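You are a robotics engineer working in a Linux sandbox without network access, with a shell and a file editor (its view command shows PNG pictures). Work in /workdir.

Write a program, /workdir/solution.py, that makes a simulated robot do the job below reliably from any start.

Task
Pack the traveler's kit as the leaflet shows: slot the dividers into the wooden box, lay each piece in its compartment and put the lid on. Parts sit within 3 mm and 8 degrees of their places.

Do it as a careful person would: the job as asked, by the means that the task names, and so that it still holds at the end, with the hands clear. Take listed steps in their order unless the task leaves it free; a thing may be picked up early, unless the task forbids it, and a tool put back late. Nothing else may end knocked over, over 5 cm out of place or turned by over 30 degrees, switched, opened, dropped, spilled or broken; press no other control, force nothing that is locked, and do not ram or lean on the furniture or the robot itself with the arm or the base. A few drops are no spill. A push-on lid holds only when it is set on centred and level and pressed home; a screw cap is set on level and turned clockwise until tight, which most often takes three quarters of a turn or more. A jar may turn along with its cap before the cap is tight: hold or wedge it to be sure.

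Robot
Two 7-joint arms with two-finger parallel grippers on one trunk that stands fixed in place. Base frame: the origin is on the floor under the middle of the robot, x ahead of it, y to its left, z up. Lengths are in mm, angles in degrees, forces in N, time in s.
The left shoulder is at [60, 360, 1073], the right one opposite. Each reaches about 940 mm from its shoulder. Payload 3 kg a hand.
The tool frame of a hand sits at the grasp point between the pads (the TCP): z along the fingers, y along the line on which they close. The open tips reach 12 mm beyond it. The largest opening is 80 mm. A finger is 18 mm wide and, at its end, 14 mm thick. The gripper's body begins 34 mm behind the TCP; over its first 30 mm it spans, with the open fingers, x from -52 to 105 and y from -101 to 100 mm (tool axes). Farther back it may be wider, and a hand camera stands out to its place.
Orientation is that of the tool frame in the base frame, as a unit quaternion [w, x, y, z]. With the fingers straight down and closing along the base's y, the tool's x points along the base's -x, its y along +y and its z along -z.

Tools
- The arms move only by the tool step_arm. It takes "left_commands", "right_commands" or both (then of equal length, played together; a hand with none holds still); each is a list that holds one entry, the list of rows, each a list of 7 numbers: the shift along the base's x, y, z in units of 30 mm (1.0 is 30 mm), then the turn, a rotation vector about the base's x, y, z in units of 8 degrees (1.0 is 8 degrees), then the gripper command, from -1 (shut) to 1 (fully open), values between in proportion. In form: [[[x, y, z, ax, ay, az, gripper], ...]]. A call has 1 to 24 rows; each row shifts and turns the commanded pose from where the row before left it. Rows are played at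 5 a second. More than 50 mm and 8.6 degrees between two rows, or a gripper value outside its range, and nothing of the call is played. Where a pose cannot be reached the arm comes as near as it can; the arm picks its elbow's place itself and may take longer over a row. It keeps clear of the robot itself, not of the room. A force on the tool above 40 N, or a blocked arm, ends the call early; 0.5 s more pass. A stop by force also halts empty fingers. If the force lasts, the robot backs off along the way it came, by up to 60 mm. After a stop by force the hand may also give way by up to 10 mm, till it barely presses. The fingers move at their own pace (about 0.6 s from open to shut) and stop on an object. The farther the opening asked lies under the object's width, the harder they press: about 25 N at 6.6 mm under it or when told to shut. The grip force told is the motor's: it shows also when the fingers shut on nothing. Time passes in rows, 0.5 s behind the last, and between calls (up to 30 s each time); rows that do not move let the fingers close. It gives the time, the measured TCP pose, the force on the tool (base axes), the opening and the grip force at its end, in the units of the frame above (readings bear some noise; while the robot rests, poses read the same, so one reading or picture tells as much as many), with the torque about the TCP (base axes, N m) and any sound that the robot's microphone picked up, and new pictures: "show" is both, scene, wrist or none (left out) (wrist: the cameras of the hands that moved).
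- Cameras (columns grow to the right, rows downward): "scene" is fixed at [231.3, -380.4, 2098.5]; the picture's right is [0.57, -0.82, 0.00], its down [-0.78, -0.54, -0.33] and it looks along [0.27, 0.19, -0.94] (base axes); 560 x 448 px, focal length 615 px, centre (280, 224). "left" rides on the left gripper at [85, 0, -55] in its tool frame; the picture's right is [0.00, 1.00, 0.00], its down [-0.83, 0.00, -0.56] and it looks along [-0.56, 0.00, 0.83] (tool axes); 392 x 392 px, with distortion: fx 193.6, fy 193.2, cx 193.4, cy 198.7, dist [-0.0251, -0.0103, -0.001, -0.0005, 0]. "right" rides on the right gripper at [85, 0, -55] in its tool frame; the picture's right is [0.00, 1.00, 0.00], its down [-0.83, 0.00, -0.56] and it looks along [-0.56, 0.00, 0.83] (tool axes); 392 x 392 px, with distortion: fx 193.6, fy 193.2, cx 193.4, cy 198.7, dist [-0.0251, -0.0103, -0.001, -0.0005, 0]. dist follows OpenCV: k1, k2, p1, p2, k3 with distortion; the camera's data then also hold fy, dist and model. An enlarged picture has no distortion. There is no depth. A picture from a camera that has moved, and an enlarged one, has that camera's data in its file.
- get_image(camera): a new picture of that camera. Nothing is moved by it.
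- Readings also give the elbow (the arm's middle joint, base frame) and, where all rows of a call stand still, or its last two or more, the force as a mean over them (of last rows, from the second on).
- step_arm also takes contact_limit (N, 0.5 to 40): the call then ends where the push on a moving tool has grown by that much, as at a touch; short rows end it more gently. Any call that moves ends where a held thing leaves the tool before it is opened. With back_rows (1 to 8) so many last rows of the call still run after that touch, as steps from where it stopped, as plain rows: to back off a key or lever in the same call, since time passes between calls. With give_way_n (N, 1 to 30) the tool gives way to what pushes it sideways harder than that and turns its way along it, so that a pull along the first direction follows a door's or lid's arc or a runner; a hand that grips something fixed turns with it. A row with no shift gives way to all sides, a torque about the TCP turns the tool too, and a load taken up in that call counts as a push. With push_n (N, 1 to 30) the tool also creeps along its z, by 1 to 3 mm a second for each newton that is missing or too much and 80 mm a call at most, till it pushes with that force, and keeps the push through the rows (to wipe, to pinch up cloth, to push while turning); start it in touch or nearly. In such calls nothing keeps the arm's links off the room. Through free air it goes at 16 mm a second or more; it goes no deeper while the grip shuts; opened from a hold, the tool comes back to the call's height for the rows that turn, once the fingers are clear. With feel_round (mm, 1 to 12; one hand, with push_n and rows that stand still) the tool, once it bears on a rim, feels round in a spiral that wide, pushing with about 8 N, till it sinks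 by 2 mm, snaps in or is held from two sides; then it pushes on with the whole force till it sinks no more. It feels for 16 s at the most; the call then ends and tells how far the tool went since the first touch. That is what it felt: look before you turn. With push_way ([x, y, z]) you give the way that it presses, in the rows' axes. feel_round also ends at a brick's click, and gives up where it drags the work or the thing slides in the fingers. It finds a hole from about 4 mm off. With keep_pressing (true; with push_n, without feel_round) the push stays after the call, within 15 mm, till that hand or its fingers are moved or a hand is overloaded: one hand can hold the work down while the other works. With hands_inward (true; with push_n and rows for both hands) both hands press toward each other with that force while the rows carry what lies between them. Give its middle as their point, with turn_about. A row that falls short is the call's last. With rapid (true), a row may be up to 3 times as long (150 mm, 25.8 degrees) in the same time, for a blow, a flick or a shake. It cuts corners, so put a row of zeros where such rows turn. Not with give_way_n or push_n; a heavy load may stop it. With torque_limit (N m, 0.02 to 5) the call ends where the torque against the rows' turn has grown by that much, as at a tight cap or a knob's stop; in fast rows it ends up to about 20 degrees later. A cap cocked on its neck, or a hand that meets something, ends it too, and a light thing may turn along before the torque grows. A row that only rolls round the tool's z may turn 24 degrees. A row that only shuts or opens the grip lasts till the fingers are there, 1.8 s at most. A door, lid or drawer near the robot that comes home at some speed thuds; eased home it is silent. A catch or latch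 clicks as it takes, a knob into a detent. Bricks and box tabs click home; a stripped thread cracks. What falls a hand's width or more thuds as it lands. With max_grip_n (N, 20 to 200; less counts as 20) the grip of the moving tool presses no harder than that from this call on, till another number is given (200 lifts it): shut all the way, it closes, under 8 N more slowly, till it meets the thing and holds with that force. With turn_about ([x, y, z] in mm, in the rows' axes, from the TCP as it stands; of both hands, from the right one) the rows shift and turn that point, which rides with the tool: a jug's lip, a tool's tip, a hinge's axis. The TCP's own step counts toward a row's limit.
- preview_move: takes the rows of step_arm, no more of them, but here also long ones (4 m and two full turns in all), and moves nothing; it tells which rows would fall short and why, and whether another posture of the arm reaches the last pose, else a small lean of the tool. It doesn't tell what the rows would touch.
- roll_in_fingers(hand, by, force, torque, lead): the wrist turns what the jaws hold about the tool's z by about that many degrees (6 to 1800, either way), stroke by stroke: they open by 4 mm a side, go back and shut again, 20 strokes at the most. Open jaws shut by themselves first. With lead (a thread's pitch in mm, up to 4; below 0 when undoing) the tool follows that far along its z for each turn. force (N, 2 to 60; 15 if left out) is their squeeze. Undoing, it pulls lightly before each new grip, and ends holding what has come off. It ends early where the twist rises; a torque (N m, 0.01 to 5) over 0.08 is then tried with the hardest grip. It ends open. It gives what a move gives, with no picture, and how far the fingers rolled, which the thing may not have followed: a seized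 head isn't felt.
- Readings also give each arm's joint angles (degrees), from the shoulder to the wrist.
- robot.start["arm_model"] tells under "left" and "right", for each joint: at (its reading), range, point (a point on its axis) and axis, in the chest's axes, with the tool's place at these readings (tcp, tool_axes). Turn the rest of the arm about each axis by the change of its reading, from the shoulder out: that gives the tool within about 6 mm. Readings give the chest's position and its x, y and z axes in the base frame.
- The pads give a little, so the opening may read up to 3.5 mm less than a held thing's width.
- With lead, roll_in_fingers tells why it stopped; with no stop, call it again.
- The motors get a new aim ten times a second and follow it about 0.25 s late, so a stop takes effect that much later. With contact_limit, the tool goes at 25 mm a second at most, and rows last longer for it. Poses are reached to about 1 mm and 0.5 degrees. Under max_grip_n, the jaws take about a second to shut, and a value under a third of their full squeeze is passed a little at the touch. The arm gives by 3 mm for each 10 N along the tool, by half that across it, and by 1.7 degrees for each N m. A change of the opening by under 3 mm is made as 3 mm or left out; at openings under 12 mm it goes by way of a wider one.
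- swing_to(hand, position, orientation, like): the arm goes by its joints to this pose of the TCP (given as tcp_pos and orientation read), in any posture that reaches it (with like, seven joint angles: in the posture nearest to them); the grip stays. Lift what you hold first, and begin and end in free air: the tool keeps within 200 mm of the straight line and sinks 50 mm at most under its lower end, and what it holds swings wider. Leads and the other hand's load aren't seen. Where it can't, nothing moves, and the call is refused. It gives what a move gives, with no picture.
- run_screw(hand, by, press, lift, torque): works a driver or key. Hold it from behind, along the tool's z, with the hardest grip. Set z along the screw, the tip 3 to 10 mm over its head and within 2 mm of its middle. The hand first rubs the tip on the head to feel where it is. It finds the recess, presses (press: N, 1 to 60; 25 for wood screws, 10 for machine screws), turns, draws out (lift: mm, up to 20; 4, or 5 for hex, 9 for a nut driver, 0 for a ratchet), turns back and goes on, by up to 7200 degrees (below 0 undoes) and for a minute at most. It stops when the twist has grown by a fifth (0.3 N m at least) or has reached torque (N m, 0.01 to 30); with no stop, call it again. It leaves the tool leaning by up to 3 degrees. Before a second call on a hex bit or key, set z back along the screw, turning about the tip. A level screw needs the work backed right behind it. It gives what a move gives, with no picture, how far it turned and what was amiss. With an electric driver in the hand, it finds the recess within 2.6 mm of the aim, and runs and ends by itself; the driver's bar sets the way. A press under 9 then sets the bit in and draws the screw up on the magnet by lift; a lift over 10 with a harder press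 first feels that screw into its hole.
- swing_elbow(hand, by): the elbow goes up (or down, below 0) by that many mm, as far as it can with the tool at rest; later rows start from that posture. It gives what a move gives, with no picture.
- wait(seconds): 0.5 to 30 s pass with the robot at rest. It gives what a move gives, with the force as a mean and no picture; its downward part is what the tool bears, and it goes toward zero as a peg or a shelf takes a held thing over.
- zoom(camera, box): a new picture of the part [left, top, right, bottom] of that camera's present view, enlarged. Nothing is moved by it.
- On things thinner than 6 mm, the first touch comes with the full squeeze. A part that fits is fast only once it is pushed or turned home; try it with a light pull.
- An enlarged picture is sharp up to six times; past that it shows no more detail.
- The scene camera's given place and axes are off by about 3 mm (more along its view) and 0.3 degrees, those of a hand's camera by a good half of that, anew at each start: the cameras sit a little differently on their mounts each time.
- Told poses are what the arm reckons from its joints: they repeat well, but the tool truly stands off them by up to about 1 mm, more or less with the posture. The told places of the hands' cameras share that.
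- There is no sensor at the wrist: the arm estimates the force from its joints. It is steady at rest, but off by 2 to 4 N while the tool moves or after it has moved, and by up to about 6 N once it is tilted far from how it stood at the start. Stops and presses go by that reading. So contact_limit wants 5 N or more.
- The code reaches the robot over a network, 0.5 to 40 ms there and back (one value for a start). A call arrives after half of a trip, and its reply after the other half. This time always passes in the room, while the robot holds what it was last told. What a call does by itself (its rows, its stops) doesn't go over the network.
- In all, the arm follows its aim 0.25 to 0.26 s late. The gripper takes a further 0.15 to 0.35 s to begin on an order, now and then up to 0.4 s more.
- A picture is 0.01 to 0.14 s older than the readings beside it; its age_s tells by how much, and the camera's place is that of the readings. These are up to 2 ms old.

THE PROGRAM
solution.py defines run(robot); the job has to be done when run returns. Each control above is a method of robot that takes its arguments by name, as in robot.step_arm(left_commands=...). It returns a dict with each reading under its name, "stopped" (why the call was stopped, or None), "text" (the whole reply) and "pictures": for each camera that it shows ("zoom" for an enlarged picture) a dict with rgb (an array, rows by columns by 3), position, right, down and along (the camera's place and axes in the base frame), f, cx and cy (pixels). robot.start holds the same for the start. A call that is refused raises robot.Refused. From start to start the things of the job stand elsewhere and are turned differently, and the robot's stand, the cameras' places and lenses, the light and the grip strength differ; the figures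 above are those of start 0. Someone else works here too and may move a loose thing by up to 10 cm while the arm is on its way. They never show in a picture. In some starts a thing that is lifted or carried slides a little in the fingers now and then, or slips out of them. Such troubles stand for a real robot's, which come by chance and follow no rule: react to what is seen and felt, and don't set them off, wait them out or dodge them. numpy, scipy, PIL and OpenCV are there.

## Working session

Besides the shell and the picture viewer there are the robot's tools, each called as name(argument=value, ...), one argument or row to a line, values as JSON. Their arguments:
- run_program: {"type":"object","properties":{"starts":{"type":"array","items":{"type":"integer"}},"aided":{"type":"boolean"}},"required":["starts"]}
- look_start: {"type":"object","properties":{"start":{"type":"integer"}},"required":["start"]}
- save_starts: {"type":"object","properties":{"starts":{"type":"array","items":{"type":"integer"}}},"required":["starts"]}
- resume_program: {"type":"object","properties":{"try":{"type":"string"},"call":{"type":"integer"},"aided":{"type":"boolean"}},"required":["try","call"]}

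Start 0 reads:
t: 0.0
left_tcp_pos: [544.9, 144.6, 1036.4]
left_orientation: [0.0, 0.0, 1.0, 0.0]
left_ft_force: [0.0, 0.0, 0.0]
left_wrist_torque: [0.0, 0.0, 0.0]
left_width: 80.0
left_finger_force: 0.1
left_joint angles: [17.2, -0.8, 6.7, 124.9, 0.1, 55.9, 23.8]
left_elbow: [131.1, 328.1, 1390.1]
right_tcp_pos: [429.0, -321.9, 986.2]
right_orientation: [0.001, -0.003, 1.0, -0.001]
right_ft_force: [0.0, 0.0, 0.0]
right_wrist_torque: [0.0, 0.0, 0.0]
right_width: 80.0
right_finger_force: 0.1
right_joint angles: [1.4, -24.2, 4.7, 157.2, 2.5, 46.9, 3.8]
right_elbow: [4.9, -354.9, 1395.0]
chest position: [0.1, -0.0, 1073.1]
chest axes: [[1.0, 0.0, 0.0], [0.0, 1.0, 0.0], [0.0, 0.0, 1.0]]
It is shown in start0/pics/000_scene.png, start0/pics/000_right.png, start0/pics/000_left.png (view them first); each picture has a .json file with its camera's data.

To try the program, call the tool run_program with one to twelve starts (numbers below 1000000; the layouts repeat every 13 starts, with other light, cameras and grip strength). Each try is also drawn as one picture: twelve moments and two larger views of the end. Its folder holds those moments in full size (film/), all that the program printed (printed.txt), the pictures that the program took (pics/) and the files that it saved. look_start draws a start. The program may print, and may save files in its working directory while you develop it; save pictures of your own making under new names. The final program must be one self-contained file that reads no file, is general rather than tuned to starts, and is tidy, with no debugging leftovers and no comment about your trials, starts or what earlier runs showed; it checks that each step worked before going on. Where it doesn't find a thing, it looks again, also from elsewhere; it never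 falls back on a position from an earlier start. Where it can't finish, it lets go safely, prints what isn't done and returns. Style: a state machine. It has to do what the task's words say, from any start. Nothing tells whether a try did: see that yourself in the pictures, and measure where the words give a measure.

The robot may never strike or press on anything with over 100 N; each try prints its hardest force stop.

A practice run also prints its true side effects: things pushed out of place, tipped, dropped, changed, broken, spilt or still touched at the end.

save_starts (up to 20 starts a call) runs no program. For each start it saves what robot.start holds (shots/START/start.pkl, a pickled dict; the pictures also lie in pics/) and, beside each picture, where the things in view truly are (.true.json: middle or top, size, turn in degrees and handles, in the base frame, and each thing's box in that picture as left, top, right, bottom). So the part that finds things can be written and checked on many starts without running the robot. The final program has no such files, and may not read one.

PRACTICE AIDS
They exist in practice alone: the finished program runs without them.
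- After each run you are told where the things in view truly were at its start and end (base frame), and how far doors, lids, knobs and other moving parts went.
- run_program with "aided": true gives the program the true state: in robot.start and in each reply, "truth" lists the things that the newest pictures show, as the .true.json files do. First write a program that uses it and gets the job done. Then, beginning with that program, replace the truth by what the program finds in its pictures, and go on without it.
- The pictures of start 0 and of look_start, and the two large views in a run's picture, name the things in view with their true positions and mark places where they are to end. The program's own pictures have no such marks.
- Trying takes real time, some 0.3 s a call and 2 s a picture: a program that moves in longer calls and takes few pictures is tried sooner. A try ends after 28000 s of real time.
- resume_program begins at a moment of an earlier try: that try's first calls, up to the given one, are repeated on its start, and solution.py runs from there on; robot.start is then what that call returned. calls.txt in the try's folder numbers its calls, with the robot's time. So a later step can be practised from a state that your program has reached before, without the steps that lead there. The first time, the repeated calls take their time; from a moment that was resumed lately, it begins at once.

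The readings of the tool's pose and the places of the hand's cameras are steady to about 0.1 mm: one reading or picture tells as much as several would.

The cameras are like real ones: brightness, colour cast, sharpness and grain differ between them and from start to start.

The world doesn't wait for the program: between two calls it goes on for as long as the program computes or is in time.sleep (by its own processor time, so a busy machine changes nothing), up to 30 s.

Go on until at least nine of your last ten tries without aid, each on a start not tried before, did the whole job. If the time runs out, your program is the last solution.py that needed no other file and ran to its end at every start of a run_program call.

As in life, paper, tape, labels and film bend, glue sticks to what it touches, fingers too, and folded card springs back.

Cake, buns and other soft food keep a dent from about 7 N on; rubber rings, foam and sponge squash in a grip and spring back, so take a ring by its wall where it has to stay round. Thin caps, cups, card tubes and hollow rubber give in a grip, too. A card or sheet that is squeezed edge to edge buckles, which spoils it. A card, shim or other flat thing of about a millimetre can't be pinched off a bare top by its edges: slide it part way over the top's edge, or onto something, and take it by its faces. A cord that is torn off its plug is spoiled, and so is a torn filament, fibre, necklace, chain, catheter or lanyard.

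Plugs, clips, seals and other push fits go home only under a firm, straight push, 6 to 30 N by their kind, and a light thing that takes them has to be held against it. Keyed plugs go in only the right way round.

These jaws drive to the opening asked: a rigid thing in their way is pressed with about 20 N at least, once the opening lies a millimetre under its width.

```bash
cd /workdir; ls -laR . | head -50; for f in start0/pics/*.json; do echo $f; cat $f; echo; done; nproc; free -g; python3 -c "import cv2, scipy, numpy; print(cv2.__version__, scipy.__version__, numpy.__version__)"; pip list 2>/dev/null
```

```text
.:
total 16
drwxr-xr-x  4 agent agent 4096 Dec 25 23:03 .
drwxr-xr-x 22 root  root  4096 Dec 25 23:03 ..
drwxr-xr-x  2 agent agent 4096 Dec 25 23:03 pics
drwxr-xr-x  3 agent agent 4096 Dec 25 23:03 start0

./pics:
total 8
drwxr-xr-x 2 agent agent 4096 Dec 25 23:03 .
drwxr-xr-x 4 agent agent 4096 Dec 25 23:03 ..

./start0:
total 12
drwxr-xr-x 3 agent agent 4096 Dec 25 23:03 .
drwxr-xr-x 4 agent agent 4096 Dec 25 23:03 ..
drwxr-xr-x 2 agent agent 4096 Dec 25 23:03 pics

./start0/pics:
total 888
drwxr-xr-x 2 agent agent   4096 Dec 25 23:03 .
drwxr-xr-x 3 agent agent   4096 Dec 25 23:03 ..
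-rw-r--r-- 1 agent agent    275 Jan  1  1970 000_left.json
-rw-r--r-- 1 agent agent 240164 Jan  1  1970 000_left.png
-rw-r--r-- 1 agent agent    274 Jan  1  1970 000_right.json
-rw-r--r-- 1 agent agent 249556 Jan  1  1970 000_right.png
-rw-r--r-- 1 agent agent    195 Jan  1  1970 000_scene.json
-rw-r--r-- 1 agent agent 396810 Jan  1  1970 000_scene.png
start0/pics/000_left.json
{"position": [458.9, 145.0, 1091.5], "right": [-0.0004, 1.0, -0.0009], "down": [0.8264, 0.0009, 0.5632], "along": [0.5632, -0.0005, -0.8264], "f": 193.6, "cx": 193.4, "cy": 198.7, "fy": 193.2, "dist": [-0.0251, -0.0103, -0.001, -0.0005, 0], "model": "radial", "age_s": 0.035}
start0/pics/000_right.json
{"position": [343.6, -322.6, 1041.5], "right": [-0.0058, 1.0, -0.0028], "down": [0.8261, 0.0063, 0.5634], "along": [0.5634, 0.001, -0.8261], "f": 193.6, "cx": 193.4, "cy": 198.7, "fy": 193.2, "dist": [-0.0251, -0.0103, -0.001, -0.0005, 0], "model": "radial", "age_s": 0.044}
start0/pics/000_scene.json
{"position": [231.3, -380.4, 2098.5], "right": [0.5711, -0.8209, 0.0], "down": [-0.7751, -0.5393, -0.3292], "along": [0.2702, 0.188, -0.9443], "f": 615.4, "cx": 280.0, "cy": 224.0, "age_s": 0.12}
2
               total        used        free      shared  buff/cache   available
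Mem:               3           0           3           0           0           3
Swap:              0           0           0
4.12.0 1.16.1 2.3.5
```

View /workdir/start0/pics/000_scene.png

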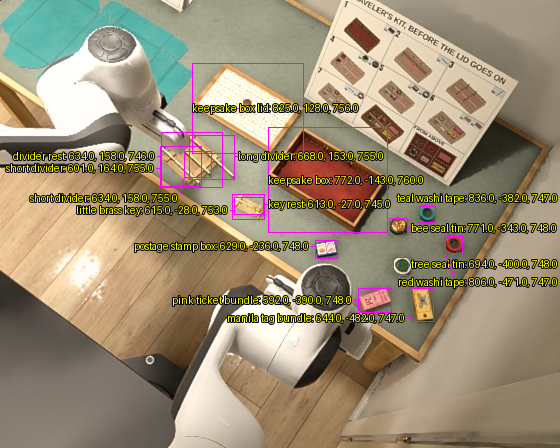

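View /workdir/start0/pics/000_right.png

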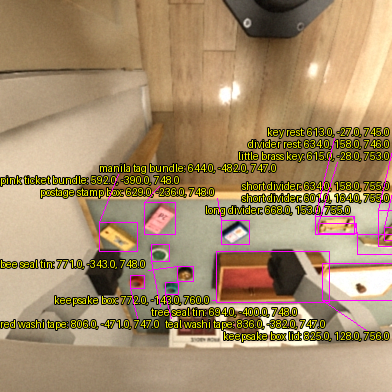

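View /workdir/start0/pics/000_left.png

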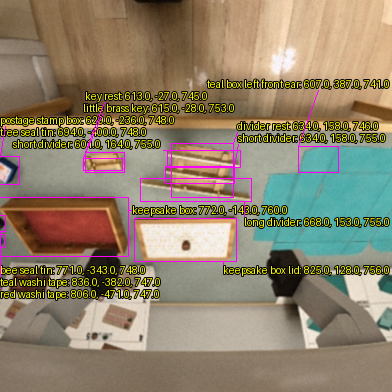

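save_starts(
  starts=[0,1,2,3,4,5,6,7,8,9,10,11,12,13,14,15,16,17,18,19],
)

```text
shots/0: start.pkl, pics/000_scene.true.json, pics/000_right.true.json, pics/000_left.true.json
shots/1: start.pkl, pics/000_scene.true.json, pics/000_right.true.json, pics/000_left.true.json
shots/2: start.pkl, pics/000_scene.true.json, pics/000_right.true.json, pics/000_left.true.json
shots/3: start.pkl, pics/000_scene.true.json, pics/000_right.true.json, pics/000_left.true.json
shots/4: start.pkl, pics/000_scene.true.json, pics/000_right.true.json, pics/000_left.true.json
shots/5: start.pkl, pics/000_scene.true.json, pics/000_right.true.json, pics/000_left.true.json
shots/6: start.pkl, pics/000_scene.true.json, pics/000_right.true.json, pics/000_left.true.json
shots/7: start.pkl, pics/000_scene.true.json, pics/000_right.true.json, pics/000_left.true.json
shots/8: start.pkl, pics/000_scene.true.json, pics/000_right.true.json, pics/000_left.true.json
shots/9: start.pkl, pics/000_scene.true.json, pics/000_right.true.json, pics/000_left.true.json
shots/10: start.pkl, pics/000_scene.true.json, pics/000_right.true.json, pics/000_left.true.json
shots/11: start.pkl, pics/000_scene.true.json, pics/000_right.true.json, pics/000_left.true.json
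shots/12: start.pkl, pics/000_scene.true.json, pics/000_right.true.json, pics/000_left.true.json
shots/13: start.pkl, pics/000_scene.true.json, pics/000_right.true.json, pics/000_left.true.json
shots/14: start.pkl, pics/000_scene.true.json, pics/000_right.true.json, pics/000_left.true.json
shots/15: start.pkl, pics/000_scene.true.json, pics/000_right.true.json, pics/000_left.true.json
shots/16: start.pkl, pics/000_scene.true.json, pics/000_right.true.json, pics/000_left.true.json
shots/17: start.pkl, pics/000_scene.true.json, pics/000_right.true.json, pics/000_left.true.json
shots/18: start.pkl, pics/000_scene.true.json, pics/000_right.true.json, pics/000_left.true.json
shots/19: start.pkl, pics/000_scene.true.json, pics/000_right.true.json, pics/000_left.true.json
```

```bash
cd /workdir; ls -la shots/0 shots/0/pics; cat shots/0/pics/000_scene.true.json; echo; python3 -c "
import pickle
d=pickle.load(open('shots/0/start.pkl','rb'))
for k,v in d.items():
    if k=='pictures':
        for c,p in v.items(): print(c,{a:(b.shape if a=='rgb' else b) for a,b in p.items()})
    else: print(k,':',v)
"
```

```text
shots/0:
total 1656
drwxr-xr-x  3 agent agent    4096 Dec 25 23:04 .
drwxr-xr-x 22 agent agent    4096 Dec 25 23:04 ..
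drwxr-xr-x  2 agent agent    4096 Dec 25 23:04 pics
-rw-r--r--  1 agent agent 1679480 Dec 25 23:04 start.pkl

shots/0/pics:
total 872
drwxr-xr-x 2 agent agent   4096 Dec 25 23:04 .
drwxr-xr-x 3 agent agent   4096 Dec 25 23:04 ..
-rw-r--r-- 1 agent agent    275 Jan  1  1970 000_left.json
-rw-r--r-- 1 agent agent 228543 Jan  1  1970 000_left.png
-rw-r--r-- 1 agent agent   2813 Jan  1  1970 000_left.true.json
-rw-r--r-- 1 agent agent    274 Jan  1  1970 000_right.json
-rw-r--r-- 1 agent agent 238751 Jan  1  1970 000_right.png
-rw-r--r-- 1 agent agent   2850 Jan  1  1970 000_right.true.json
-rw-r--r-- 1 agent agent    195 Jan  1  1970 000_scene.json
-rw-r--r-- 1 agent agent 386021 Jan  1  1970 000_scene.png
-rw-r--r-- 1 agent agent   2850 Jan  1  1970 000_scene.true.json
{"time_s": 0.0, "things": [{"name": "keepsake box", "centre": [772.0, -143.0, 760.0], "size": [237.0, 147.0, 40.0], "yaw": -89.0, "tilt": 0, "foot_top_z": [740.0, 780.0], "box": [268, 127, 387, 232]}, {"name": "long divider", "centre": [668.0, 153.0, 755.0], "size": [224.0, 3.0, 22.0], "yaw": -99.0, "tilt": 0, "foot_top_z": [744.0, 766.0], "box": [189, 135, 234, 179]}, {"name": "short divider", "centre": [601.0, 164.0, 755.0], "size": [134.0, 3.0, 22.0], "yaw": -99.0, "tilt": 0, "foot_top_z": [744.0, 766.0], "box": [160, 146, 201, 186]}, {"name": "short divider", "centre": [634.0, 158.0, 755.0], "size": [134.0, 3.0, 22.0], "yaw": -99.0, "tilt": 0, "foot_top_z": [744.0, 766.0], "box": [184, 151, 211, 177]}, {"name": "bee seal tin", "centre": [771.0, -343.0, 748.0], "size": [40.0, 40.0, 16.0], "yaw": 51.0, "tilt": 0, "foot_top_z": [740.0, 756.0], "box": [389, 218, 407, 235]}, {"name": "tree seal tin", "centre": [694.0, -400.0, 748.0], "size": [40.0, 40.0, 16.0], "yaw": 107.0, "tilt": 0, "foot_top_z": [740.0, 756.0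], "box": [393, 257, 411, 275]}, {"name": "teal washi tape", "centre": [836.0, -382.0, 747.0], "size": [35.0, 35.0, 15.0], "yaw": -91.0, "tilt": 0, "foot_top_z": [740.0, 755.0], "box": [419, 206, 435, 222]}, {"name": "postage stamp box", "centre": [629.0, -236.0, 748.0], "size": [46.0, 33.0, 16.0], "yaw": -45.0, "tilt": 0, "foot_top_z": [740.0, 756.0], "box": [315, 240, 337, 258]}, {"name": "pink ticket bundle", "centre": [592.0, -390.0, 748.0], "size": [64.0, 32.0, 16.0], "yaw": 144.0, "tilt": 0, "foot_top_z": [740.0, 756.0], "box": [358, 288, 391, 312]}, {"name": "manila tag bundle", "centre": [644.0, -482.0, 747.0], "size": [70.0, 35.0, 15.0], "yaw": 40.0, "tilt": 0, "foot_top_z": [740.0, 755.0], "box": [411, 288, 433, 321]}, {"name": "red washi tape", "centre": [806.0, -471.0, 747.0], "size": [35.0, 35.0, 15.0], "yaw": -8.0, "tilt": 0, "foot_top_z": [740.0, 755.0], "box": [445, 236, 462, 253]}, {"name": "little brass key", "centre": [615.0, -28.0, 753.0], "size": [78.0, 20.0, 6.0], "yaw": -84.0, "tilt": 0, "foot_top_z": [751.0, 756.0], "box": [234, 197, 263, 214]}, {"name": "keepsake box lid", "centre": [825.0, 128.0, 756.0], "size": [237.0, 147.0, 32.0], "yaw": -89.0, "tilt": 0, "foot_top_z": [740.0, 772.0], "box": [192, 63, 303, 153]}, {"name": "divider rest", "centre": [634.0, 158.0, 746.0], "size": [110.0, 100.0, 12.0], "yaw": -99.0, "tilt": 0, "foot_top_z": [740.0, 752.0], "box": [161, 132, 222, 187]}, {"name": "key rest", "centre": [613.0, -27.0, 745.0], "size": [70.0, 32.0, 11.0], "yaw": -84.0, "tilt": 0, "foot_top_z": [740.0, 751.0], "box": [232, 194, 264, 219]}, {"name": "teal box left front ear", "centre": [607.0, 387.0, 741.0], "handles": [[618.0, 365.0, 741.0]], "moves": "turns", "axis": [-1.0, 0.0, 0.0], "pivot": [606.0, 417.0, 741.0], "now": -0.0, "shut_open":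 [90.0, 0.0]}]}
stopped : None
text : t: 0.0
left_tcp_pos: [544.9, 144.6, 1036.4]
left_orientation: [0.0, 0.0, 1.0, 0.0]
left_ft_force: [0.0, 0.0, 0.0]
left_wrist_torque: [0.0, 0.0, 0.0]
left_width: 80.0
left_finger_force: 0.1
left_joint angles: [17.2, -0.8, 6.7, 124.9, 0.1, 55.9, 23.8]
left_elbow: [131.1, 328.1, 1390.1]
right_tcp_pos: [429.0, -321.9, 986.2]
right_orientation: [0.001, -0.003, 1.0, -0.001]
right_ft_force: [0.0, 0.0, 0.0]
right_wrist_torque: [0.0, 0.0, 0.0]
right_width: 80.0
right_finger_force: 0.1
right_joint angles: [1.4, -24.2, 4.7, 157.2, 2.5, 46.9, 3.8]
right_elbow: [4.9, -354.9, 1395.0]
chest position: [0.1, -0.0, 1073.1]
chest axes: [[1.0, 0.0, 0.0], [0.0, 1.0, 0.0], [0.0, 0.0, 1.0]]
t : 0.0
left_tcp_pos : [544.9, 144.6, 1036.4]
left_orientation : [0.0, 0.0, 1.0, 0.0]
left_ft_force : [0.0, 0.0, 0.0]
left_wrist_torque : [0.0, 0.0, 0.0]
left_width : 80.0
left_finger_force : 0.1
left_joint angles : [17.2, -0.8, 6.7, 124.9, 0.1, 55.9, 23.8]
left_elbow : [131.1, 328.1, 1390.1]
right_tcp_pos : [429.0, -321.9, 986.2]
right_orientation : [0.001, -0.003, 1.0, -0.001]
right_ft_force : [0.0, 0.0, 0.0]
right_wrist_torque : [0.0, 0.0, 0.0]
right_width : 80.0
right_finger_force : 0.1
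right_joint angles : [1.4, -24.2, 4.7, 157.2, 2.5, 46.9, 3.8]
right_elbow : [4.9, -354.9, 1395.0]
chest position : [0.1, -0.0, 1073.1]
chest axes : [[1.0, 0.0, 0.0], [0.0, 1.0, 0.0], [0.0, 0.0, 1.0]]
scene {'position': array([ 231.3, -380.4, 2098.5]), 'right': array([ 0.5711, -0.8209,  0.    ]), 'down': array([-0.7751, -0.5393, -0.3292]), 'along': array([ 0.2702,  0.188 , -0.9443]), 'f': 615.4, 'cx': 280.0, 'cy': 224.0, 'age_s': 0.12, 'rgb': (448, 560, 3)}
right {'position': array([ 343.6, -322.6, 1041.5]), 'right': array([-0.0058,  1.    , -0.0028]), 'down': array([0.8261, 0.0063, 0.5634]), 'along': array([ 0.5634,  0.001 , -0.8261]), 'f': 193.6, 'cx': 193.4, 'cy': 198.7, 'fy': 193.2, 'dist': array([-0.0251, -0.0103, -0.001 , -0.0005,  0.    ]), 'model': 'radial', 'age_s': 0.044, 'rgb': (392, 392, 3)}
left {'position': array([ 458.9,  145. , 1091.5]), 'right': array([-4.e-04,  1.e+00, -9.e-04]), 'down': array([0.8264, 0.0009, 0.5632]), 'along': array([ 5.632e-01, -5.000e-04, -8.264e-01]), 'f': 193.6, 'cx': 193.4, 'cy': 198.7, 'fy': 193.2, 'dist': array([-0.0251, -0.0103, -0.001 , -0.0005,  0.    ]), 'model': 'radial', 'age_s': 0.035, 'rgb': (392, 392, 3)}
arm_model : {'left': {'at': [17.23, -0.8, 6.7, 124.86, 0.12, 55.9, 23.84], 'range': [[-164.0, 164.0], [-99.0, 99.0], [-164.0, 164.0], [6.0, 174.0], [-164.0, 164.0], [-33.0, 179.0], [-209.0, 119.0]], 'point': [[60.0, 360.0, 0.0], [60.0, 360.0, 0.0], [55.8, 361.3, 316.0], [131.2, 327.9, 317.1], [464.3, 180.4, 170.3], [464.3, 180.4, 170.3], [544.8, 144.7, 63.4]], 'axis': [[0.0, 0.0, -1.0], [0.2961, 0.9551, 0.0], [0.0134, -0.0041, -0.9999], [0.4055, 0.9141, 0.0016], [-0.7576, 0.3351, 0.5602], [0.4044, 0.9146, -0.0002], [-0.0004, 0.0004, 1.0]], 'slides': [False, False, False, False, False, False, False], 'tcp': [544.9, 144.7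, -36.6], 'tool_axes': [[-1.0, 0.0003, -0.0004], [0.0003, 1.0, -0.0004], [0.0004, -0.0004, -1.0]]}, 'right': {'at': [1.44, -24.2, 4.73, 157.2, 2.47, 46.92, 3.78], 'range': [[-164.0, 164.0], [-99.0, 99.0], [-164.0, 164.0], [6.0, 174.0], [-164.0, 164.0], [-33.0, 179.0], [-209.0, 119.0]], 'point': [[60.0, -360.0, 0.0], [60.0, -360.0, 0.0], [-69.5, -363.2, 288.2], [5.3, -354.6, 321.9], [341.2, -327.6, 120.1], [341.2, -327.6, 120.1], [429.0, -321.6, 13.1]], 'axis': [[0.0, 0.0, 1.0], [-0.0251, 0.9997, 0.0], [-0.4097, -0.0103, 0.9122], [-0.1001, 0.9944, -0.0338], [0.7291, 0.0502, -0.6825], [-0.0708, 0.9975, -0.0022], [0.0009, -0.0022, -1.0]], 'slides': [False, False, False, False, False, False, False], 'tcp': [429.1, -321.8, -86.9], 'tool_axes': [[-1.0, -0.0049, -0.0009], [-0.0049, 1.0, -0.0022], [0.0009, -0.0022, -1.0]]}}
```

```bash
cd /workdir; mkdir -p view; python3 -c "
import cv2,numpy as np
for g in range(3):
    ims=[cv2.imread(f'shots/{i}/pics/000_scene.png') for i in range(g*6,g*6+6)]
    for i,im in enumerate(ims): cv2.putText(im,str(g*6+i),(5,20),0,0.7,(0,0,255),2)
    cv2.imwrite(f'view/m{g}.png',np.vstack([np.hstack(ims[:3]),np.hstack(ims[3:])]))
"
```

```text
(no output)
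```

View /workdir/view/m0.png

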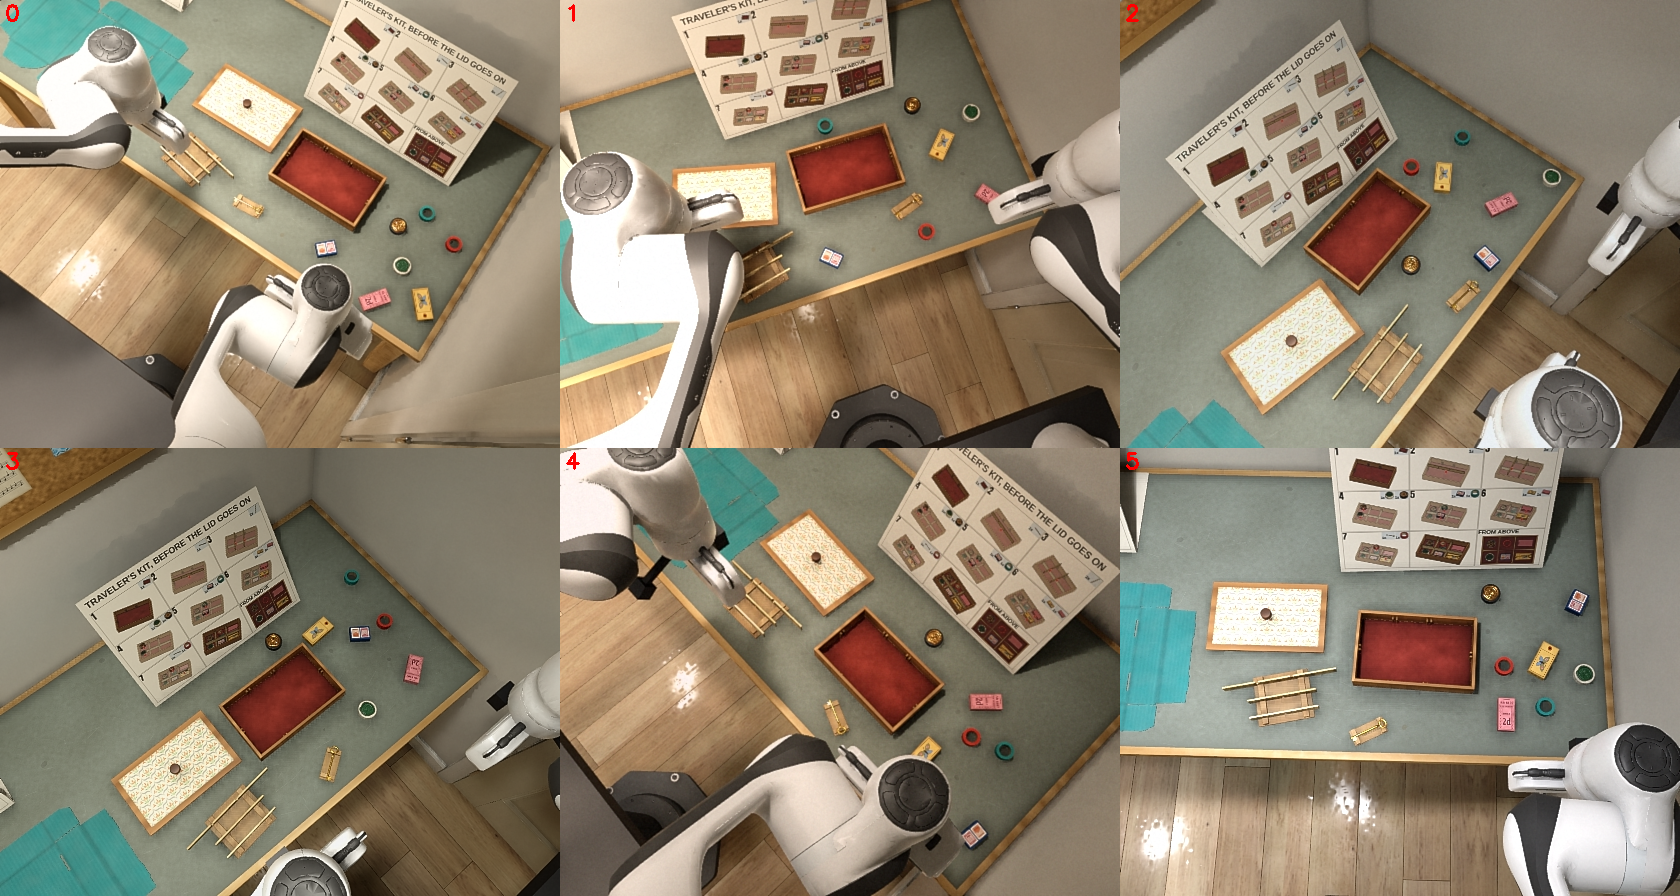

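View /workdir/view/m1.png

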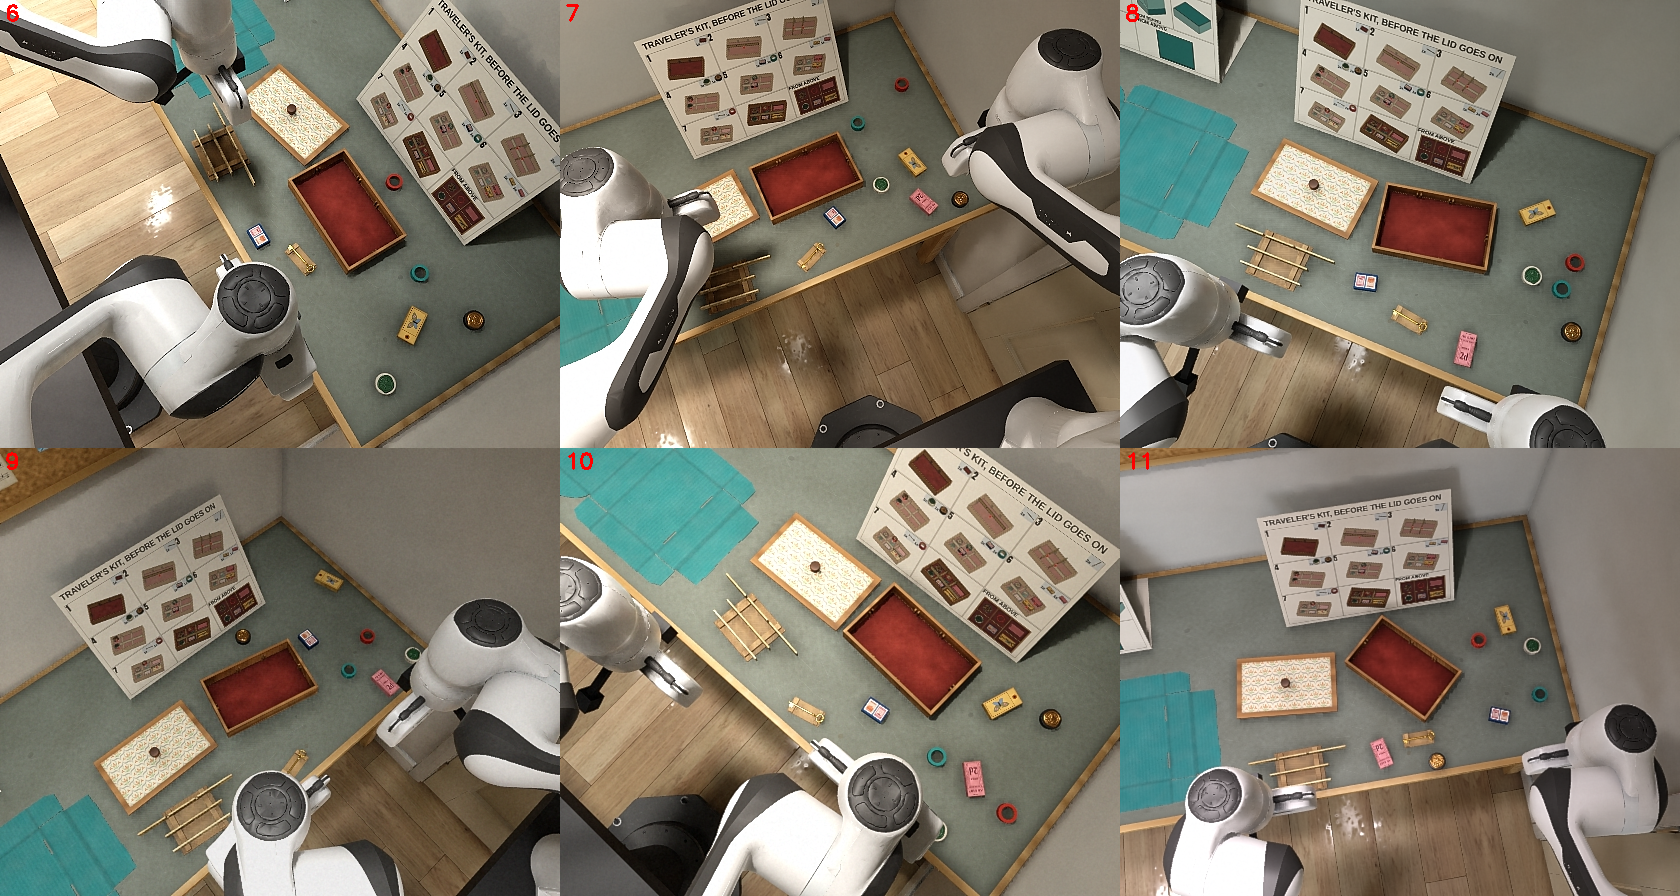

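```bash
cd /workdir; python3 -c "
import json,pickle
for i in range(20):
    T={}
    for c in ['scene','left','right']:
        for t in json.load(open(f'shots/{i}/pics/000_{c}.true.json'))['things']:
            T[(t['name'],tuple(t['centre']))]=t
    d=pickle.load(open(f'shots/{i}/start.pkl','rb'))
    print('==',i,d['left_tcp_pos'],d['right_tcp_pos'],d['pictures']['scene']['position'],d['pictures']['scene']['f'],d['chest position'])
    if i<14:
      print(' | '.join(f\"{t['name'][:14]} {[int(x) for x in t['centre']]} {[int(x) for x in t.get('size',[])]} {t.get('yaw')}\" for t in T.values()))
"
```

```text
== 0 [544.9, 144.6, 1036.4] [429.0, -321.9, 986.2] [ 231.3 -380.4 2098.5] 615.4 [0.1, -0.0, 1073.1]
keepsake box [772, -143, 760] [237, 147, 40] -89.0 | long divider [668, 153, 755] [224, 3, 22] -99.0 | short divider [601, 164, 755] [134, 3, 22] -99.0 | short divider [634, 158, 755] [134, 3, 22] -99.0 | bee seal tin [771, -343, 748] [40, 40, 16] 51.0 | tree seal tin [694, -400, 748] [40, 40, 16] 107.0 | teal washi tap [836, -382, 747] [35, 35, 15] -91.0 | postage stamp  [629, -236, 748] [46, 33, 16] -45.0 | pink ticket bu [592, -390, 748] [64, 32, 16] 144.0 | manila tag bun [644, -482, 747] [70, 35, 15] 40.0 | red washi tape [806, -471, 747] [35, 35, 15] -8.0 | little brass k [615, -28, 753] [78, 20, 6] -84.0 | keepsake box l [825, 128, 756] [237, 147, 32] -89.0 | divider rest [634, 158, 746] [110, 100, 12] -99.0 | key rest [613, -27, 745] [70, 32, 11] -84.0 | teal box left  [607, 387, 741] [] None
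== 1 [675.7, 176.0, 1085.9] [547.0, -369.3, 1084.7] [ 472.5   -2.6 1832.9] 491.5 [-0.1, 0.1, 1072.9]
keepsake box [795, -131, 760] [237, 147, 40] -92.0 | long divider [671, 136, 755] [224, 3, 22] -79.0 | short divider [605, 123, 755] [134, 3, 22] -79.0 | short divider [638, 130, 755] [134, 3, 22] -79.0 | bee seal tin [896, -335, 748] [40, 40, 16] 111.0 | tree seal tin [833, -459, 748] [40, 40, 16] 161.0 | teal washi tap [913, -122, 747] [35, 35, 15] 162.0 | postage stamp  [613, -37, 748] [46, 33, 16] -133.0 | pink ticket bu [627, -424, 748] [64, 32, 16] 36.0 | manila tag bun [781, -364, 747] [70, 35, 15] -44.0 | red washi tape [600, -257, 747] [35, 35, 15] -128.0 | little brass k [671, -240, 753] [78, 20, 6] -73.0 | keepsake box l [824, 148, 756] [237, 147, 32] -105.0 | divider rest [638, 130, 746] [110, 100, 12] -79.0 | teal box inner [735, 327, 741] [] None | key rest [670, -239, 745] [70, 32, 11] -73.0
== 2 [407.0, 54.5, 1058.0] [432.4, -305.6, 1018.4] [ 493.7  174.7 1786.7] 535.3 [0.0, 0.1, 1073.0]
keepsake box [824, -139, 760] [237, 147, 40] -89.0 | long divider [657, 49, 755] [224, 3, 22] -89.0 | short divider [589, 48, 755] [134, 3, 22] -89.0 | short divider [623, 49, 755] [134, 3, 22] -89.0 | bee seal tin [709, -136, 748] [40, 40, 16] -69.0 | tree seal tin [594, -492, 748] [40, 40, 16] -32.0 | teal washi tap [810, -453, 747] [35, 35, 15] 35.0 | postage stamp  [596, -247, 748] [46, 33, 16] 171.0 | pink ticket bu [643, -368, 748] [64, 32, 16] -115.0 | manila tag bun [781, -342, 747] [70, 35, 15] -58.0 | red washi tape [852, -318, 747] [35, 35, 15] -6.0 | little brass k [587, -153, 753] [78, 20, 6] -98.0 | keepsake box l [786, 132, 756] [237, 147, 32] -102.0 | key rest [586, -152, 745] [70, 32, 11] -98.0 | divider rest [623, 49, 746] [110, 100, 12] -89.0
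== 3 [478.3, 81.0, 1051.6] [447.8, -320.7, 1038.7] [ 516.8   77.6 1812.1] 500.5 [0.0, 0.0, 1072.9]
keepsake box [775, -130, 760] [237, 147, 40] -90.0 | long divider [667, 100, 755] [224, 3, 22] -83.0 | short divider [600, 92, 755] [134, 3, 22] -83.0 | short divider [634, 96, 755] [134, 3, 22] -83.0 | bee seal tin [902, -206, 748] [40, 40, 16] -170.0 | tree seal tin [643, -263, 748] [40, 40, 16] -152.0 | teal washi tap [916, -462, 747] [35, 35, 15] -75.0 | postage stamp  [790, -375, 748] [46, 33, 16] -126.0 | pink ticket bu [647, -409, 748] [64, 32, 16] -55.0 | manila tag bun [857, -303, 747] [70, 35, 15] 94.0 | red washi tape [778, -442, 747] [35, 35, 15] 156.0 | little brass k [605, -123, 753] [78, 20, 6] -56.0 | keepsake box l [799, 139, 756] [237, 147, 32] -89.0 | divider rest [634, 96, 746] [110, 100, 12] -83.0 | key rest [604, -123, 745] [70, 32, 11] -56.0
== 4 [568.6, 30.8, 1048.2] [527.5, -436.5, 1012.1] [ 443.  -423.8 1799.8] 522.6 [-0.0, 0.1, 1072.9]
keepsake box [740, -222, 760] [237, 147, 40] -91.0 | long divider [683, 70, 755] [224, 3, 22] -88.0 | short divider [615, 68, 755] [134, 3, 22] -88.0 | short divider [649, 69, 755] [134, 3, 22] -88.0 | bee seal tin [881, -251, 748] [40, 40, 16] 26.0 | tree seal tin [606, -402, 748] [40, 40, 16] -94.0 | teal washi tap [809, -517, 747] [35, 35, 15] 174.0 | postage stamp  [644, -583, 748] [46, 33, 16] 174.0 | pink ticket bu [856, -423, 748] [64, 32, 16] 136.0 | manila tag bun [683, -411, 747] [70, 35, 15] 3.0 | red washi tape [780, -452, 747] [35, 35, 15] 159.0 | little brass k [609, -237, 753] [78, 20, 6] -112.0 | keepsake box l [823, 61, 756] [237, 147, 32] -94.0 | divider rest [649, 69, 746] [110, 100, 12] -88.0 | key rest [609, -235, 745] [70, 32, 11] -112.0 | teal box inner [735, 227, 741] [] None
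== 5 [416.1, 582.6, 986.6] [474.7, -376.6, 1032.7] [ 393.8 -134.5 1930.3] 615.4 [0.1, -0.1, 1073.0]
keepsake box [750, -150, 760] [237, 147, 40] -93.0 | long divider [688, 114, 755] [224, 3, 22] -78.0 | short divider [621, 100, 755] [134, 3, 22] -78.0 | short divider [654, 107, 755] [134, 3, 22] -78.0 | bee seal tin [882, -303, 748] [40, 40, 16] -91.0 | tree seal tin [715, -486, 748] [40, 40, 16] -117.0 | teal washi tap [647, -407, 747] [35, 35, 15] -81.0 | postage stamp  [867, -479, 748] [46, 33, 16] 154.0 | pink ticket bu [629, -330, 748] [64, 32, 16] 179.0 | manila tag bun [741, -406, 747] [70, 35, 15] 152.0 | red washi tape [727, -328, 747] [35, 35, 15] 53.0 | little brass k [593, -64, 753] [78, 20, 6] -63.0 | keepsake box l [820, 151, 756] [237, 147, 32] -90.0 | teal box left  [607, 590, 741] [] None | teal box left  [606, 489, 741] [] None | teal box left  [616, 693, 741] [] None
== 6 [624.8, 118.3, 1022.0] [487.8, -284.0, 1033.2] [ 462.4 -374.1 1791.9] 509.5 [0.1, -0.1, 1073.0]
keepsake box [779, -116, 760] [237, 147, 40] -89.0 | long divider [649, 148, 755] [224, 3, 22] -95.0 | short divider [581, 153, 755] [134, 3, 22] -95.0 | short divider [615, 150, 755] [134, 3, 22] -95.0 | bee seal tin [877, -448, 748] [40, 40, 16] -18.0 | tree seal tin [652, -458, 748] [40, 40, 16] 31.0 | teal washi tap [839, -312, 747] [35, 35, 15] 142.0 | postage stamp  [589, -70, 748] [46, 33, 16] 90.0 | pink ticket bu [564, -194, 748] [64, 32, 16] -109.0 | manila tag bun [763, -392, 747] [70, 35, 15] 30.0 | red washi tape [911, -113, 747] [35, 35, 15] 125.0 | little brass k [643, -159, 753] [78, 20, 6] -80.0 | keepsake box l [805, 152, 756] [237, 147, 32] -77.0 | divider rest [615, 150, 746] [110, 100, 12] -95.0 | key rest [641, -158, 745] [70, 32, 11] -80.0 | teal box inner [735, 327,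 741] [] None
== 7 [652.9, 158.5, 1027.4] [552.8, -401.8, 1076.6] [ 336.6  -28.3 1794. ] 463.5 [-0.1, 0.0, 1072.8]
keepsake box [782, -127, 760] [237, 147, 40] -89.0 | long divider [643, 134, 755] [224, 3, 22] -95.0 | short divider [575, 140, 755] [134, 3, 22] -95.0 | short divider [609, 137, 755] [134, 3, 22] -95.0 | bee seal tin [587, -448, 748] [40, 40, 16] 6.0 | tree seal tin [695, -289, 748] [40, 40, 16] 170.0 | teal washi tap [873, -305, 747] [35, 35, 15] 47.0 | postage stamp  [664, -152, 748] [46, 33, 16] 18.0 | pink ticket bu [615, -364, 748] [64, 32, 16] 23.0 | manila tag bun [720, -385, 747] [70, 35, 15] -167.0 | red washi tape [933, -458, 747] [35, 35, 15] -34.0 | little brass k [598, -66, 753] [78, 20, 6] -65.0 | keepsake box l [792, 138, 756] [237, 147, 32] -83.0 | divider rest [609, 137, 746] [110, 100, 12] -95.0 | teal box inner [735, 327, 741] [] None | teal box wall  [735, 357, 741] [] None
== 8 [480.2, 64.9, 1034.0] [496.6, -351.4, 1030.5] [ 488.6 -195.7 1810.3] 523.6 [0.0, 0.1, 1073.0]
keepsake box [813, -147, 760] [237, 147, 40] -80.0 | long divider [665, 130, 755] [224, 3, 22] -90.0 | short divider [597, 129, 755] [134, 3, 22] -90.0 | short divider [631, 129, 755] [134, 3, 22] -90.0 | bee seal tin [715, -478, 748] [40, 40, 16] -172.0 | tree seal tin [795, -369, 748] [40, 40, 16] 5.0 | teal washi tap [791, -434, 747] [35, 35, 15] -143.0 | postage stamp  [655, -57, 748] [46, 33, 16] 104.0 | pink ticket bu [605, -291, 748] [64, 32, 16] -173.0 | manila tag bun [930, -338, 747] [70, 35, 15] 133.0 | red washi tape [855, -444, 747] [35, 35, 15] 23.0 | little brass k [618, -169, 753] [78, 20, 6] -98.0 | keepsake box l [805, 127, 756] [237, 147, 32] -94.0 | divider rest [631, 129, 746] [110, 100, 12] -90.0 | key rest [617, -168, 745] [70, 32, 11] -98.0
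== 9 [480.2, 69.7, 1017.4] [470.0, -244.0, 1043.3] [ 414.7  116.1 1768.6] 463.5 [0.2, -0.0, 1072.8]
keepsake box [778, -140, 760] [237, 147, 40] 78.0 | long divider [670, 150, 755] [224, 3, 22] -97.0 | short divider [602, 159, 755] [134, 3, 22] -97.0 | short divider [636, 155, 755] [134, 3, 22] -97.0 | bee seal tin [915, -200, 748] [40, 40, 16] 169.0 | tree seal tin [600, -487, 748] [40, 40, 16] 44.0 | teal washi tap [673, -336, 747] [35, 35, 15] -7.0 | postage stamp  [802, -320, 748] [46, 33, 16] 177.0 | pink ticket bu [592, -380, 748] [64, 32, 16] 179.0 | manila tag bun [900, -484, 747] [70, 35, 15] -163.0 | red washi tape [711, -440, 747] [35, 35, 15] 116.0 | little brass k [587, -82, 753] [78, 20, 6] -78.0 | keepsake box l [805, 138, 756] [237, 147, 32] -91.0 | divider rest [636, 155, 746] [110, 100, 12] -97.0 | key rest [586, -81, 745] [70, 32, 11] -78.0 | teal box left  [607, 387, 741] [] None
== 10 [479.1, 75.0, 1029.9] [539.7, -288.9, 999.7] [ 504.6 -262.4 1814.9] 547.8 [0.1, -0.0, 1073.0]
keepsake box [822, -175, 760] [237, 147, 40] -94.0 | long divider [681, 100, 755] [224, 3, 22] -98.0 | short divider [613, 109, 755] [134, 3, 22] -98.0 | short divider [647, 104, 755] [134, 3, 22] -98.0 | bee seal tin [896, -469, 748] [40, 40, 16] 110.0 | tree seal tin [586, -432, 748] [40, 40, 16] -15.0 | teal washi tap [693, -348, 747] [35, 35, 15] 130.0 | postage stamp  [684, -201, 748] [46, 33, 16] -83.0 | pink ticket bu [707, -427, 748] [64, 32, 16] 46.0 | manila tag bun [858, -379, 747] [70, 35, 15] 159.0 | red washi tape [698, -513, 747] [35, 35, 15] 148.0 | little brass k [594, -101, 753] [78, 20, 6] -77.0 | keepsake box l [826, 84, 756] [237, 147, 32] -89.0 | key rest [593, -100, 745] [70, 32, 11] -77.0 | divider rest [647, 104, 746] [110, 100, 12] -98.0 | teal box left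  [607, 337, 741] [] None
== 11 [496.0, 148.2, 1084.0] [490.7, -405.9, 1073.5] [ 386.9  -76.3 2167.3] 615.4 [0.1, -0.1, 1073.0]
keepsake box [800, -153, 760] [237, 147, 40] 43.0 | long divider [637, 121, 755] [224, 3, 22] -89.0 | short divider [569, 120, 755] [134, 3, 22] -89.0 | short divider [603, 120, 755] [134, 3, 22] -89.0 | bee seal tin [570, -193, 748] [40, 40, 16] -122.0 | tree seal tin [805, -473, 748] [40, 40, 16] 10.0 | teal washi tap [684, -462, 747] [35, 35, 15] -25.0 | postage stamp  [651, -357, 748] [46, 33, 16] 68.0 | pink ticket bu [609, -70, 748] [64, 32, 16] 13.0 | manila tag bun [883, -423, 747] [70, 35, 15] 5.0 | red washi tape [842, -347, 747] [35, 35, 15] -36.0 | little brass k [631, -161, 753] [78, 20, 6] -90.0 | keepsake box l [810, 127, 756] [237, 147, 32] -96.0 | divider rest [603, 120, 746] [110, 100, 12] -89.0 | teal box left  [607, 387, 741] [] None | key rest [630, -160, 745] [70, 32, 11] -90.0
== 12 [604.9, 200.0, 1078.8] [419.8, -302.9, 1063.0] [ 471.4  -28.4 1822.3] 501.8 [0.2, 0.1, 1073.1]
keepsake box [775, -137, 760] [237, 147, 40] -86.0 | long divider [689, 146, 755] [224, 3, 22] -77.0 | short divider [623, 131, 755] [134, 3, 22] -77.0 | short divider [656, 139, 755] [134, 3, 22] -77.0 | bee seal tin [892, -321, 748] [40, 40, 16] 44.0 | tree seal tin [646, -256, 748] [40, 40, 16] -50.0 | teal washi tap [608, -353, 747] [35, 35, 15] 137.0 | postage stamp  [620, -162, 748] [46, 33, 16] -90.0 | pink ticket bu [692, -425, 748] [64, 32, 16] 68.0 | manila tag bun [794, -384, 747] [70, 35, 15] -18.0 | red washi tape [908, -162, 747] [35, 35, 15] -176.0 | little brass k [610, -80, 753] [78, 20, 6] -112.0 | keepsake box l [825, 146, 756] [237, 147, 32] -87.0 | divider rest [656, 139, 746] [110, 100, 12] -77.0 | teal box inner [735, 327, 741]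 [] None | teal box left  [607, 387, 741] [] None
== 13 [407.6, 49.8, 1063.7] [519.9, -339.5, 1078.8] [ 479.2   13.2 1820.3] 566.6 [0.1, -0.1, 1072.9]
keepsake box [772, -143, 760] [237, 147, 40] -89.0 | long divider [668, 153, 755] [224, 3, 22] -99.0 | short divider [601, 164, 755] [134, 3, 22] -99.0 | short divider [634, 158, 755] [134, 3, 22] -99.0 | bee seal tin [771, -343, 748] [40, 40, 16] 51.0 | tree seal tin [694, -400, 748] [40, 40, 16] 107.0 | teal washi tap [836, -382, 747] [35, 35, 15] -91.0 | postage stamp  [629, -236, 748] [46, 33, 16] -45.0 | pink ticket bu [592, -390, 748] [64, 32, 16] 144.0 | manila tag bun [644, -482, 747] [70, 35, 15] 40.0 | red washi tape [806, -471, 747] [35, 35, 15] -8.0 | little brass k [615, -28, 753] [78, 20, 6] -84.0 | keepsake box l [825, 128, 756] [237, 147, 32] -89.0 | key rest [613, -27, 745] [70, 32, 11] -84.0 | divider rest [634, 158, 746] [110, 100, 12] -99.0
== 14 [671.9, 170.7, 1089.6] [494.9, -269.9, 1003.5] [ 465.9 -245.7 1825.4] 552.0 [0.0, 0.1, 1073.1]
== 15 [540.8, 141.2, 1050.1] [521.1, -397.5, 1005.5] [ 501.1  157.7 1793.9] 555.4 [0.0, 0.1, 1073.0]
== 16 [554.6, 122.5, 1065.1] [521.7, -365.2, 1005.8] [ 466.2  -87.2 1822.2] 465.0 [0.0, 0.2, 1072.9]
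== 17 [569.9, 99.3, 998.3] [492.5, -473.8, 1066.2] [ 486.8 -146.6 1833.8] 499.1 [0.0, 0.1, 1073.0]
== 18 [572.4, 133.4, 1077.2] [580.9, -363.8, 1087.5] [ 145.6  563.9 1267.7] 487.8 [0.2, -0.0, 1072.9]
== 19 [586.5, 171.0, 995.0] [488.6, -287.5, 1055.9] [ 490.9 -288.7 1820.2] 509.6 [0.2, 0.1, 1072.8]
```

```bash
cd /workdir; python3 -c "
import cv2,numpy as np
ims=[cv2.imread(f'shots/{i}/pics/000_scene.png') for i in [12,14,15,17,18,19]]
cv2.imwrite(f'view/m2.png',np.vstack([np.hstack(ims[:3]),np.hstack(ims[3:])]))
"
cat > solution.py <<'E'
import numpy as np, pickle
def run(robot):
    print([m for m in dir(robot) if not m.startswith('_')])
    for box in ([1165-1120,15,1400-1120,270],[90,20,230,160],[130,90,280,240],[40,110,190,260],[200,110,290,190],[175,160,320,300],[200,295,320,410],[310,260,380,330],[90,270,250,420],[270,120,450,280]):
        try:
            r=robot.zoom(camera='scene',box=box)
            p=r['pictures']['zoom']
            print(r['text'],{k:(v.shape if k=='rgb' else v) for k,v in p.items()})
        except Exception as e: print(e)
E
```

```text
(no output)
```

run_program(
  starts=[2],
  aided=true,
)

```text
start 2: the program ran to its end; ended at 0 s after 10 calls; force stops 0; side effects: none; picture: runs/002_start2/film.png
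truly, at the start (base frame, mm): keepsake box middle [824.0, -139.0, 760.0], turned -89.0 degrees; long divider middle [657.0, 49.0, 755.0], turned -89.0 degrees; short divider middle [589.0, 48.0, 755.0], turned -89.0 degrees; short divider middle [623.0, 49.0, 755.0], turned -89.0 degrees; bee seal tin middle [709.0, -136.0, 748.0], turned -69.0 degrees; tree seal tin middle [594.0, -492.0, 748.0], turned -32.0 degrees; teal washi tape middle [810.0, -453.0, 747.0], turned 35.0 degrees; postage stamp box middle [596.0, -247.0, 748.0], turned 171.0 degrees; pink ticket bundle middle [643.0, -368.0, 748.0], turned -115.0 degrees; manila tag bundle middle [781.0, -342.0, 747.0], turned -58.0 degrees; red washi tape middle [852.0, -318.0, 747.0], turned -6.0 degrees; little brass key middle [587.0, -153.0, 753.0], turned -98.0 degrees; keepsake box lid middle [786.0, 132.0, 756.0], turned -102.0 degrees; key rest middle [586.0, -152.0, 745.0], turned -98.0 degrees; divider rest middle [623.0, 49.0, 746.0], turned -89.0 degrees
truly, at the end (base frame, mm): keepsake box middle [824.0, -139.0, 760.0], turned -89.0 degrees; long divider middle [657.0, 49.0, 755.0], turned -89.0 degrees; short divider middle [589.0, 48.0, 755.0], turned -89.0 degrees; short divider middle [623.0, 49.0, 755.0], turned -89.0 degrees; bee seal tin middle [709.0, -136.0, 748.0], turned -69.0 degrees; tree seal tin middle [594.0, -492.0, 748.0], turned -32.0 degrees; teal washi tape middle [810.0, -453.0, 747.0], turned 35.0 degrees; postage stamp box middle [596.0, -247.0, 748.0], turned 171.0 degrees; pink ticket bundle middle [643.0, -368.0, 748.0], turned -115.0 degrees; manila tag bundle middle [781.0, -342.0, 747.0], turned -58.0 degrees; red washi tape middle [852.0, -318.0, 747.0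], turned -6.0 degrees; little brass key middle [587.0, -153.0, 753.0], turned -98.0 degrees; keepsake box lid middle [786.0, 132.0, 756.0], turned -102.0 degrees; key rest middle [586.0, -152.0, 745.0], turned -98.0 degrees; divider rest middle [623.0, 49.0, 746.0], turned -89.0 degrees
 1713.0, 'cx': 664.0, 'cy': 652.8, 'age_s': 0.022, 'rgb': (448, 560, 3)}
2.99 times; it has an f, cx and cy of its own {'position': array([ 493.7,  174.7, 1786.7]), 'right': array([-0.7788, -0.6272,  0.    ]), 'down': array([-0.5706,  0.7084, -0.4154]), 'along': array([ 0.2606, -0.3235, -0.9096]), 'f': 1598.8, 'cx': 504.0, 'cy': 400.2, 'age_s': 0.019, 'rgb': (448, 560, 3)}
2.99 times; it has an f, cx and cy of its own {'position': array([ 493.7,  174.7, 1786.7]), 'right': array([-0.7788, -0.6272,  0.    ]), 'down': array([-0.5706,  0.7084, -0.4154]), 'along': array([ 0.2606, -0.3235, -0.9096]), 'f': 1598.8, 'cx': 772.8, 'cy': 340.5, 'age_s': 0.039, 'rgb': (448, 560, 3)}
5.60 times; it has an f, cx and cy of its own {'position': array([ 493.7,  174.7, 1786.7]), 'right': array([-0.7788, -0.6272,  0.    ]), 'down': array([-0.5706,  0.7084, -0.4154]), 'along': array([ 0.2606, -0.3235, -0.9096]), 'f': 2997.8, 'cx': 476.0, 'cy': 638.4, 'age_s': 0.025, 'rgb': (448, 560, 3)}
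3.20 times; it has an f, cx and cy of its own {'position': array([ 493.7,  174.7, 1786.7]), 'right': array([-0.7788, -0.6272,  0.    ]), 'down': array([-0.5706,  0.7084, -0.4154]), 'along': array([ 0.2606, -0.3235, -0.9096]), 'f': 1713.0, 'cx': 384.0, 'cy': 204.8, 'age_s': 0.022, 'rgb': (448, 560, 3)}
3.90 times; it has an f, cx and cy of its own {'position': array([ 493.7,  174.7, 1786.7]), 'right': array([-0.7788, -0.6272,  0.    ]), 'down': array([-0.5706,  0.7084, -0.4154]), 'along': array([ 0.2606, -0.3235, -0.9096]), 'f': 2085.4, 'cx': 357.9, 'cy': -276.6, 'age_s': 0.042, 'rgb': (448, 560, 3)}
6.40 times; it has an f, cx and cy of its own {'position': array([ 493.7,  174.7, 1786.7]), 'right': array([-0.7788, -0.6272,  0.    ]), 'down': array([-0.5706,  0.7084, -0.4154]), 'along': array([ 0.2606, -0.3235, -0.9096]), 'f': 3426.1, 'cx': -136.0, 'cy': -230.4, 'age_s': 0.029, 'rgb': (448, 560, 3)}
2.99 times; it has an f, cx and cy of its own {'position': array([ 493.7,  174.7, 1786.7]), 'right': array([-0.7788, -0.6272,  0.    ]), 'down': array([-0.5706,  0.7084, -0.4154]), 'along': array([ 0.2606, -0.3235, -0.9096]), 'f': 1598.8, 'cx': 608.5, 'cy': -137.4, 'age_s': 0.025, 'rgb': (448, 560, 3)}
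2.80 times; it has an f, cx and cy of its own {'position': array([ 493.7,  174.7, 1786.7]), 'right': array([-0.7788, -0.6272,  0.    ]), 'down': array([-0.5706,  0.7084, -0.4154]), 'along': array([ 0.2606, -0.3235, -0.9096]), 'f': 1498.9, 'cx': 56.0, 'cy': 291.2, 'age_s': 0.045, 'rgb': (448, 560, 3)}
```

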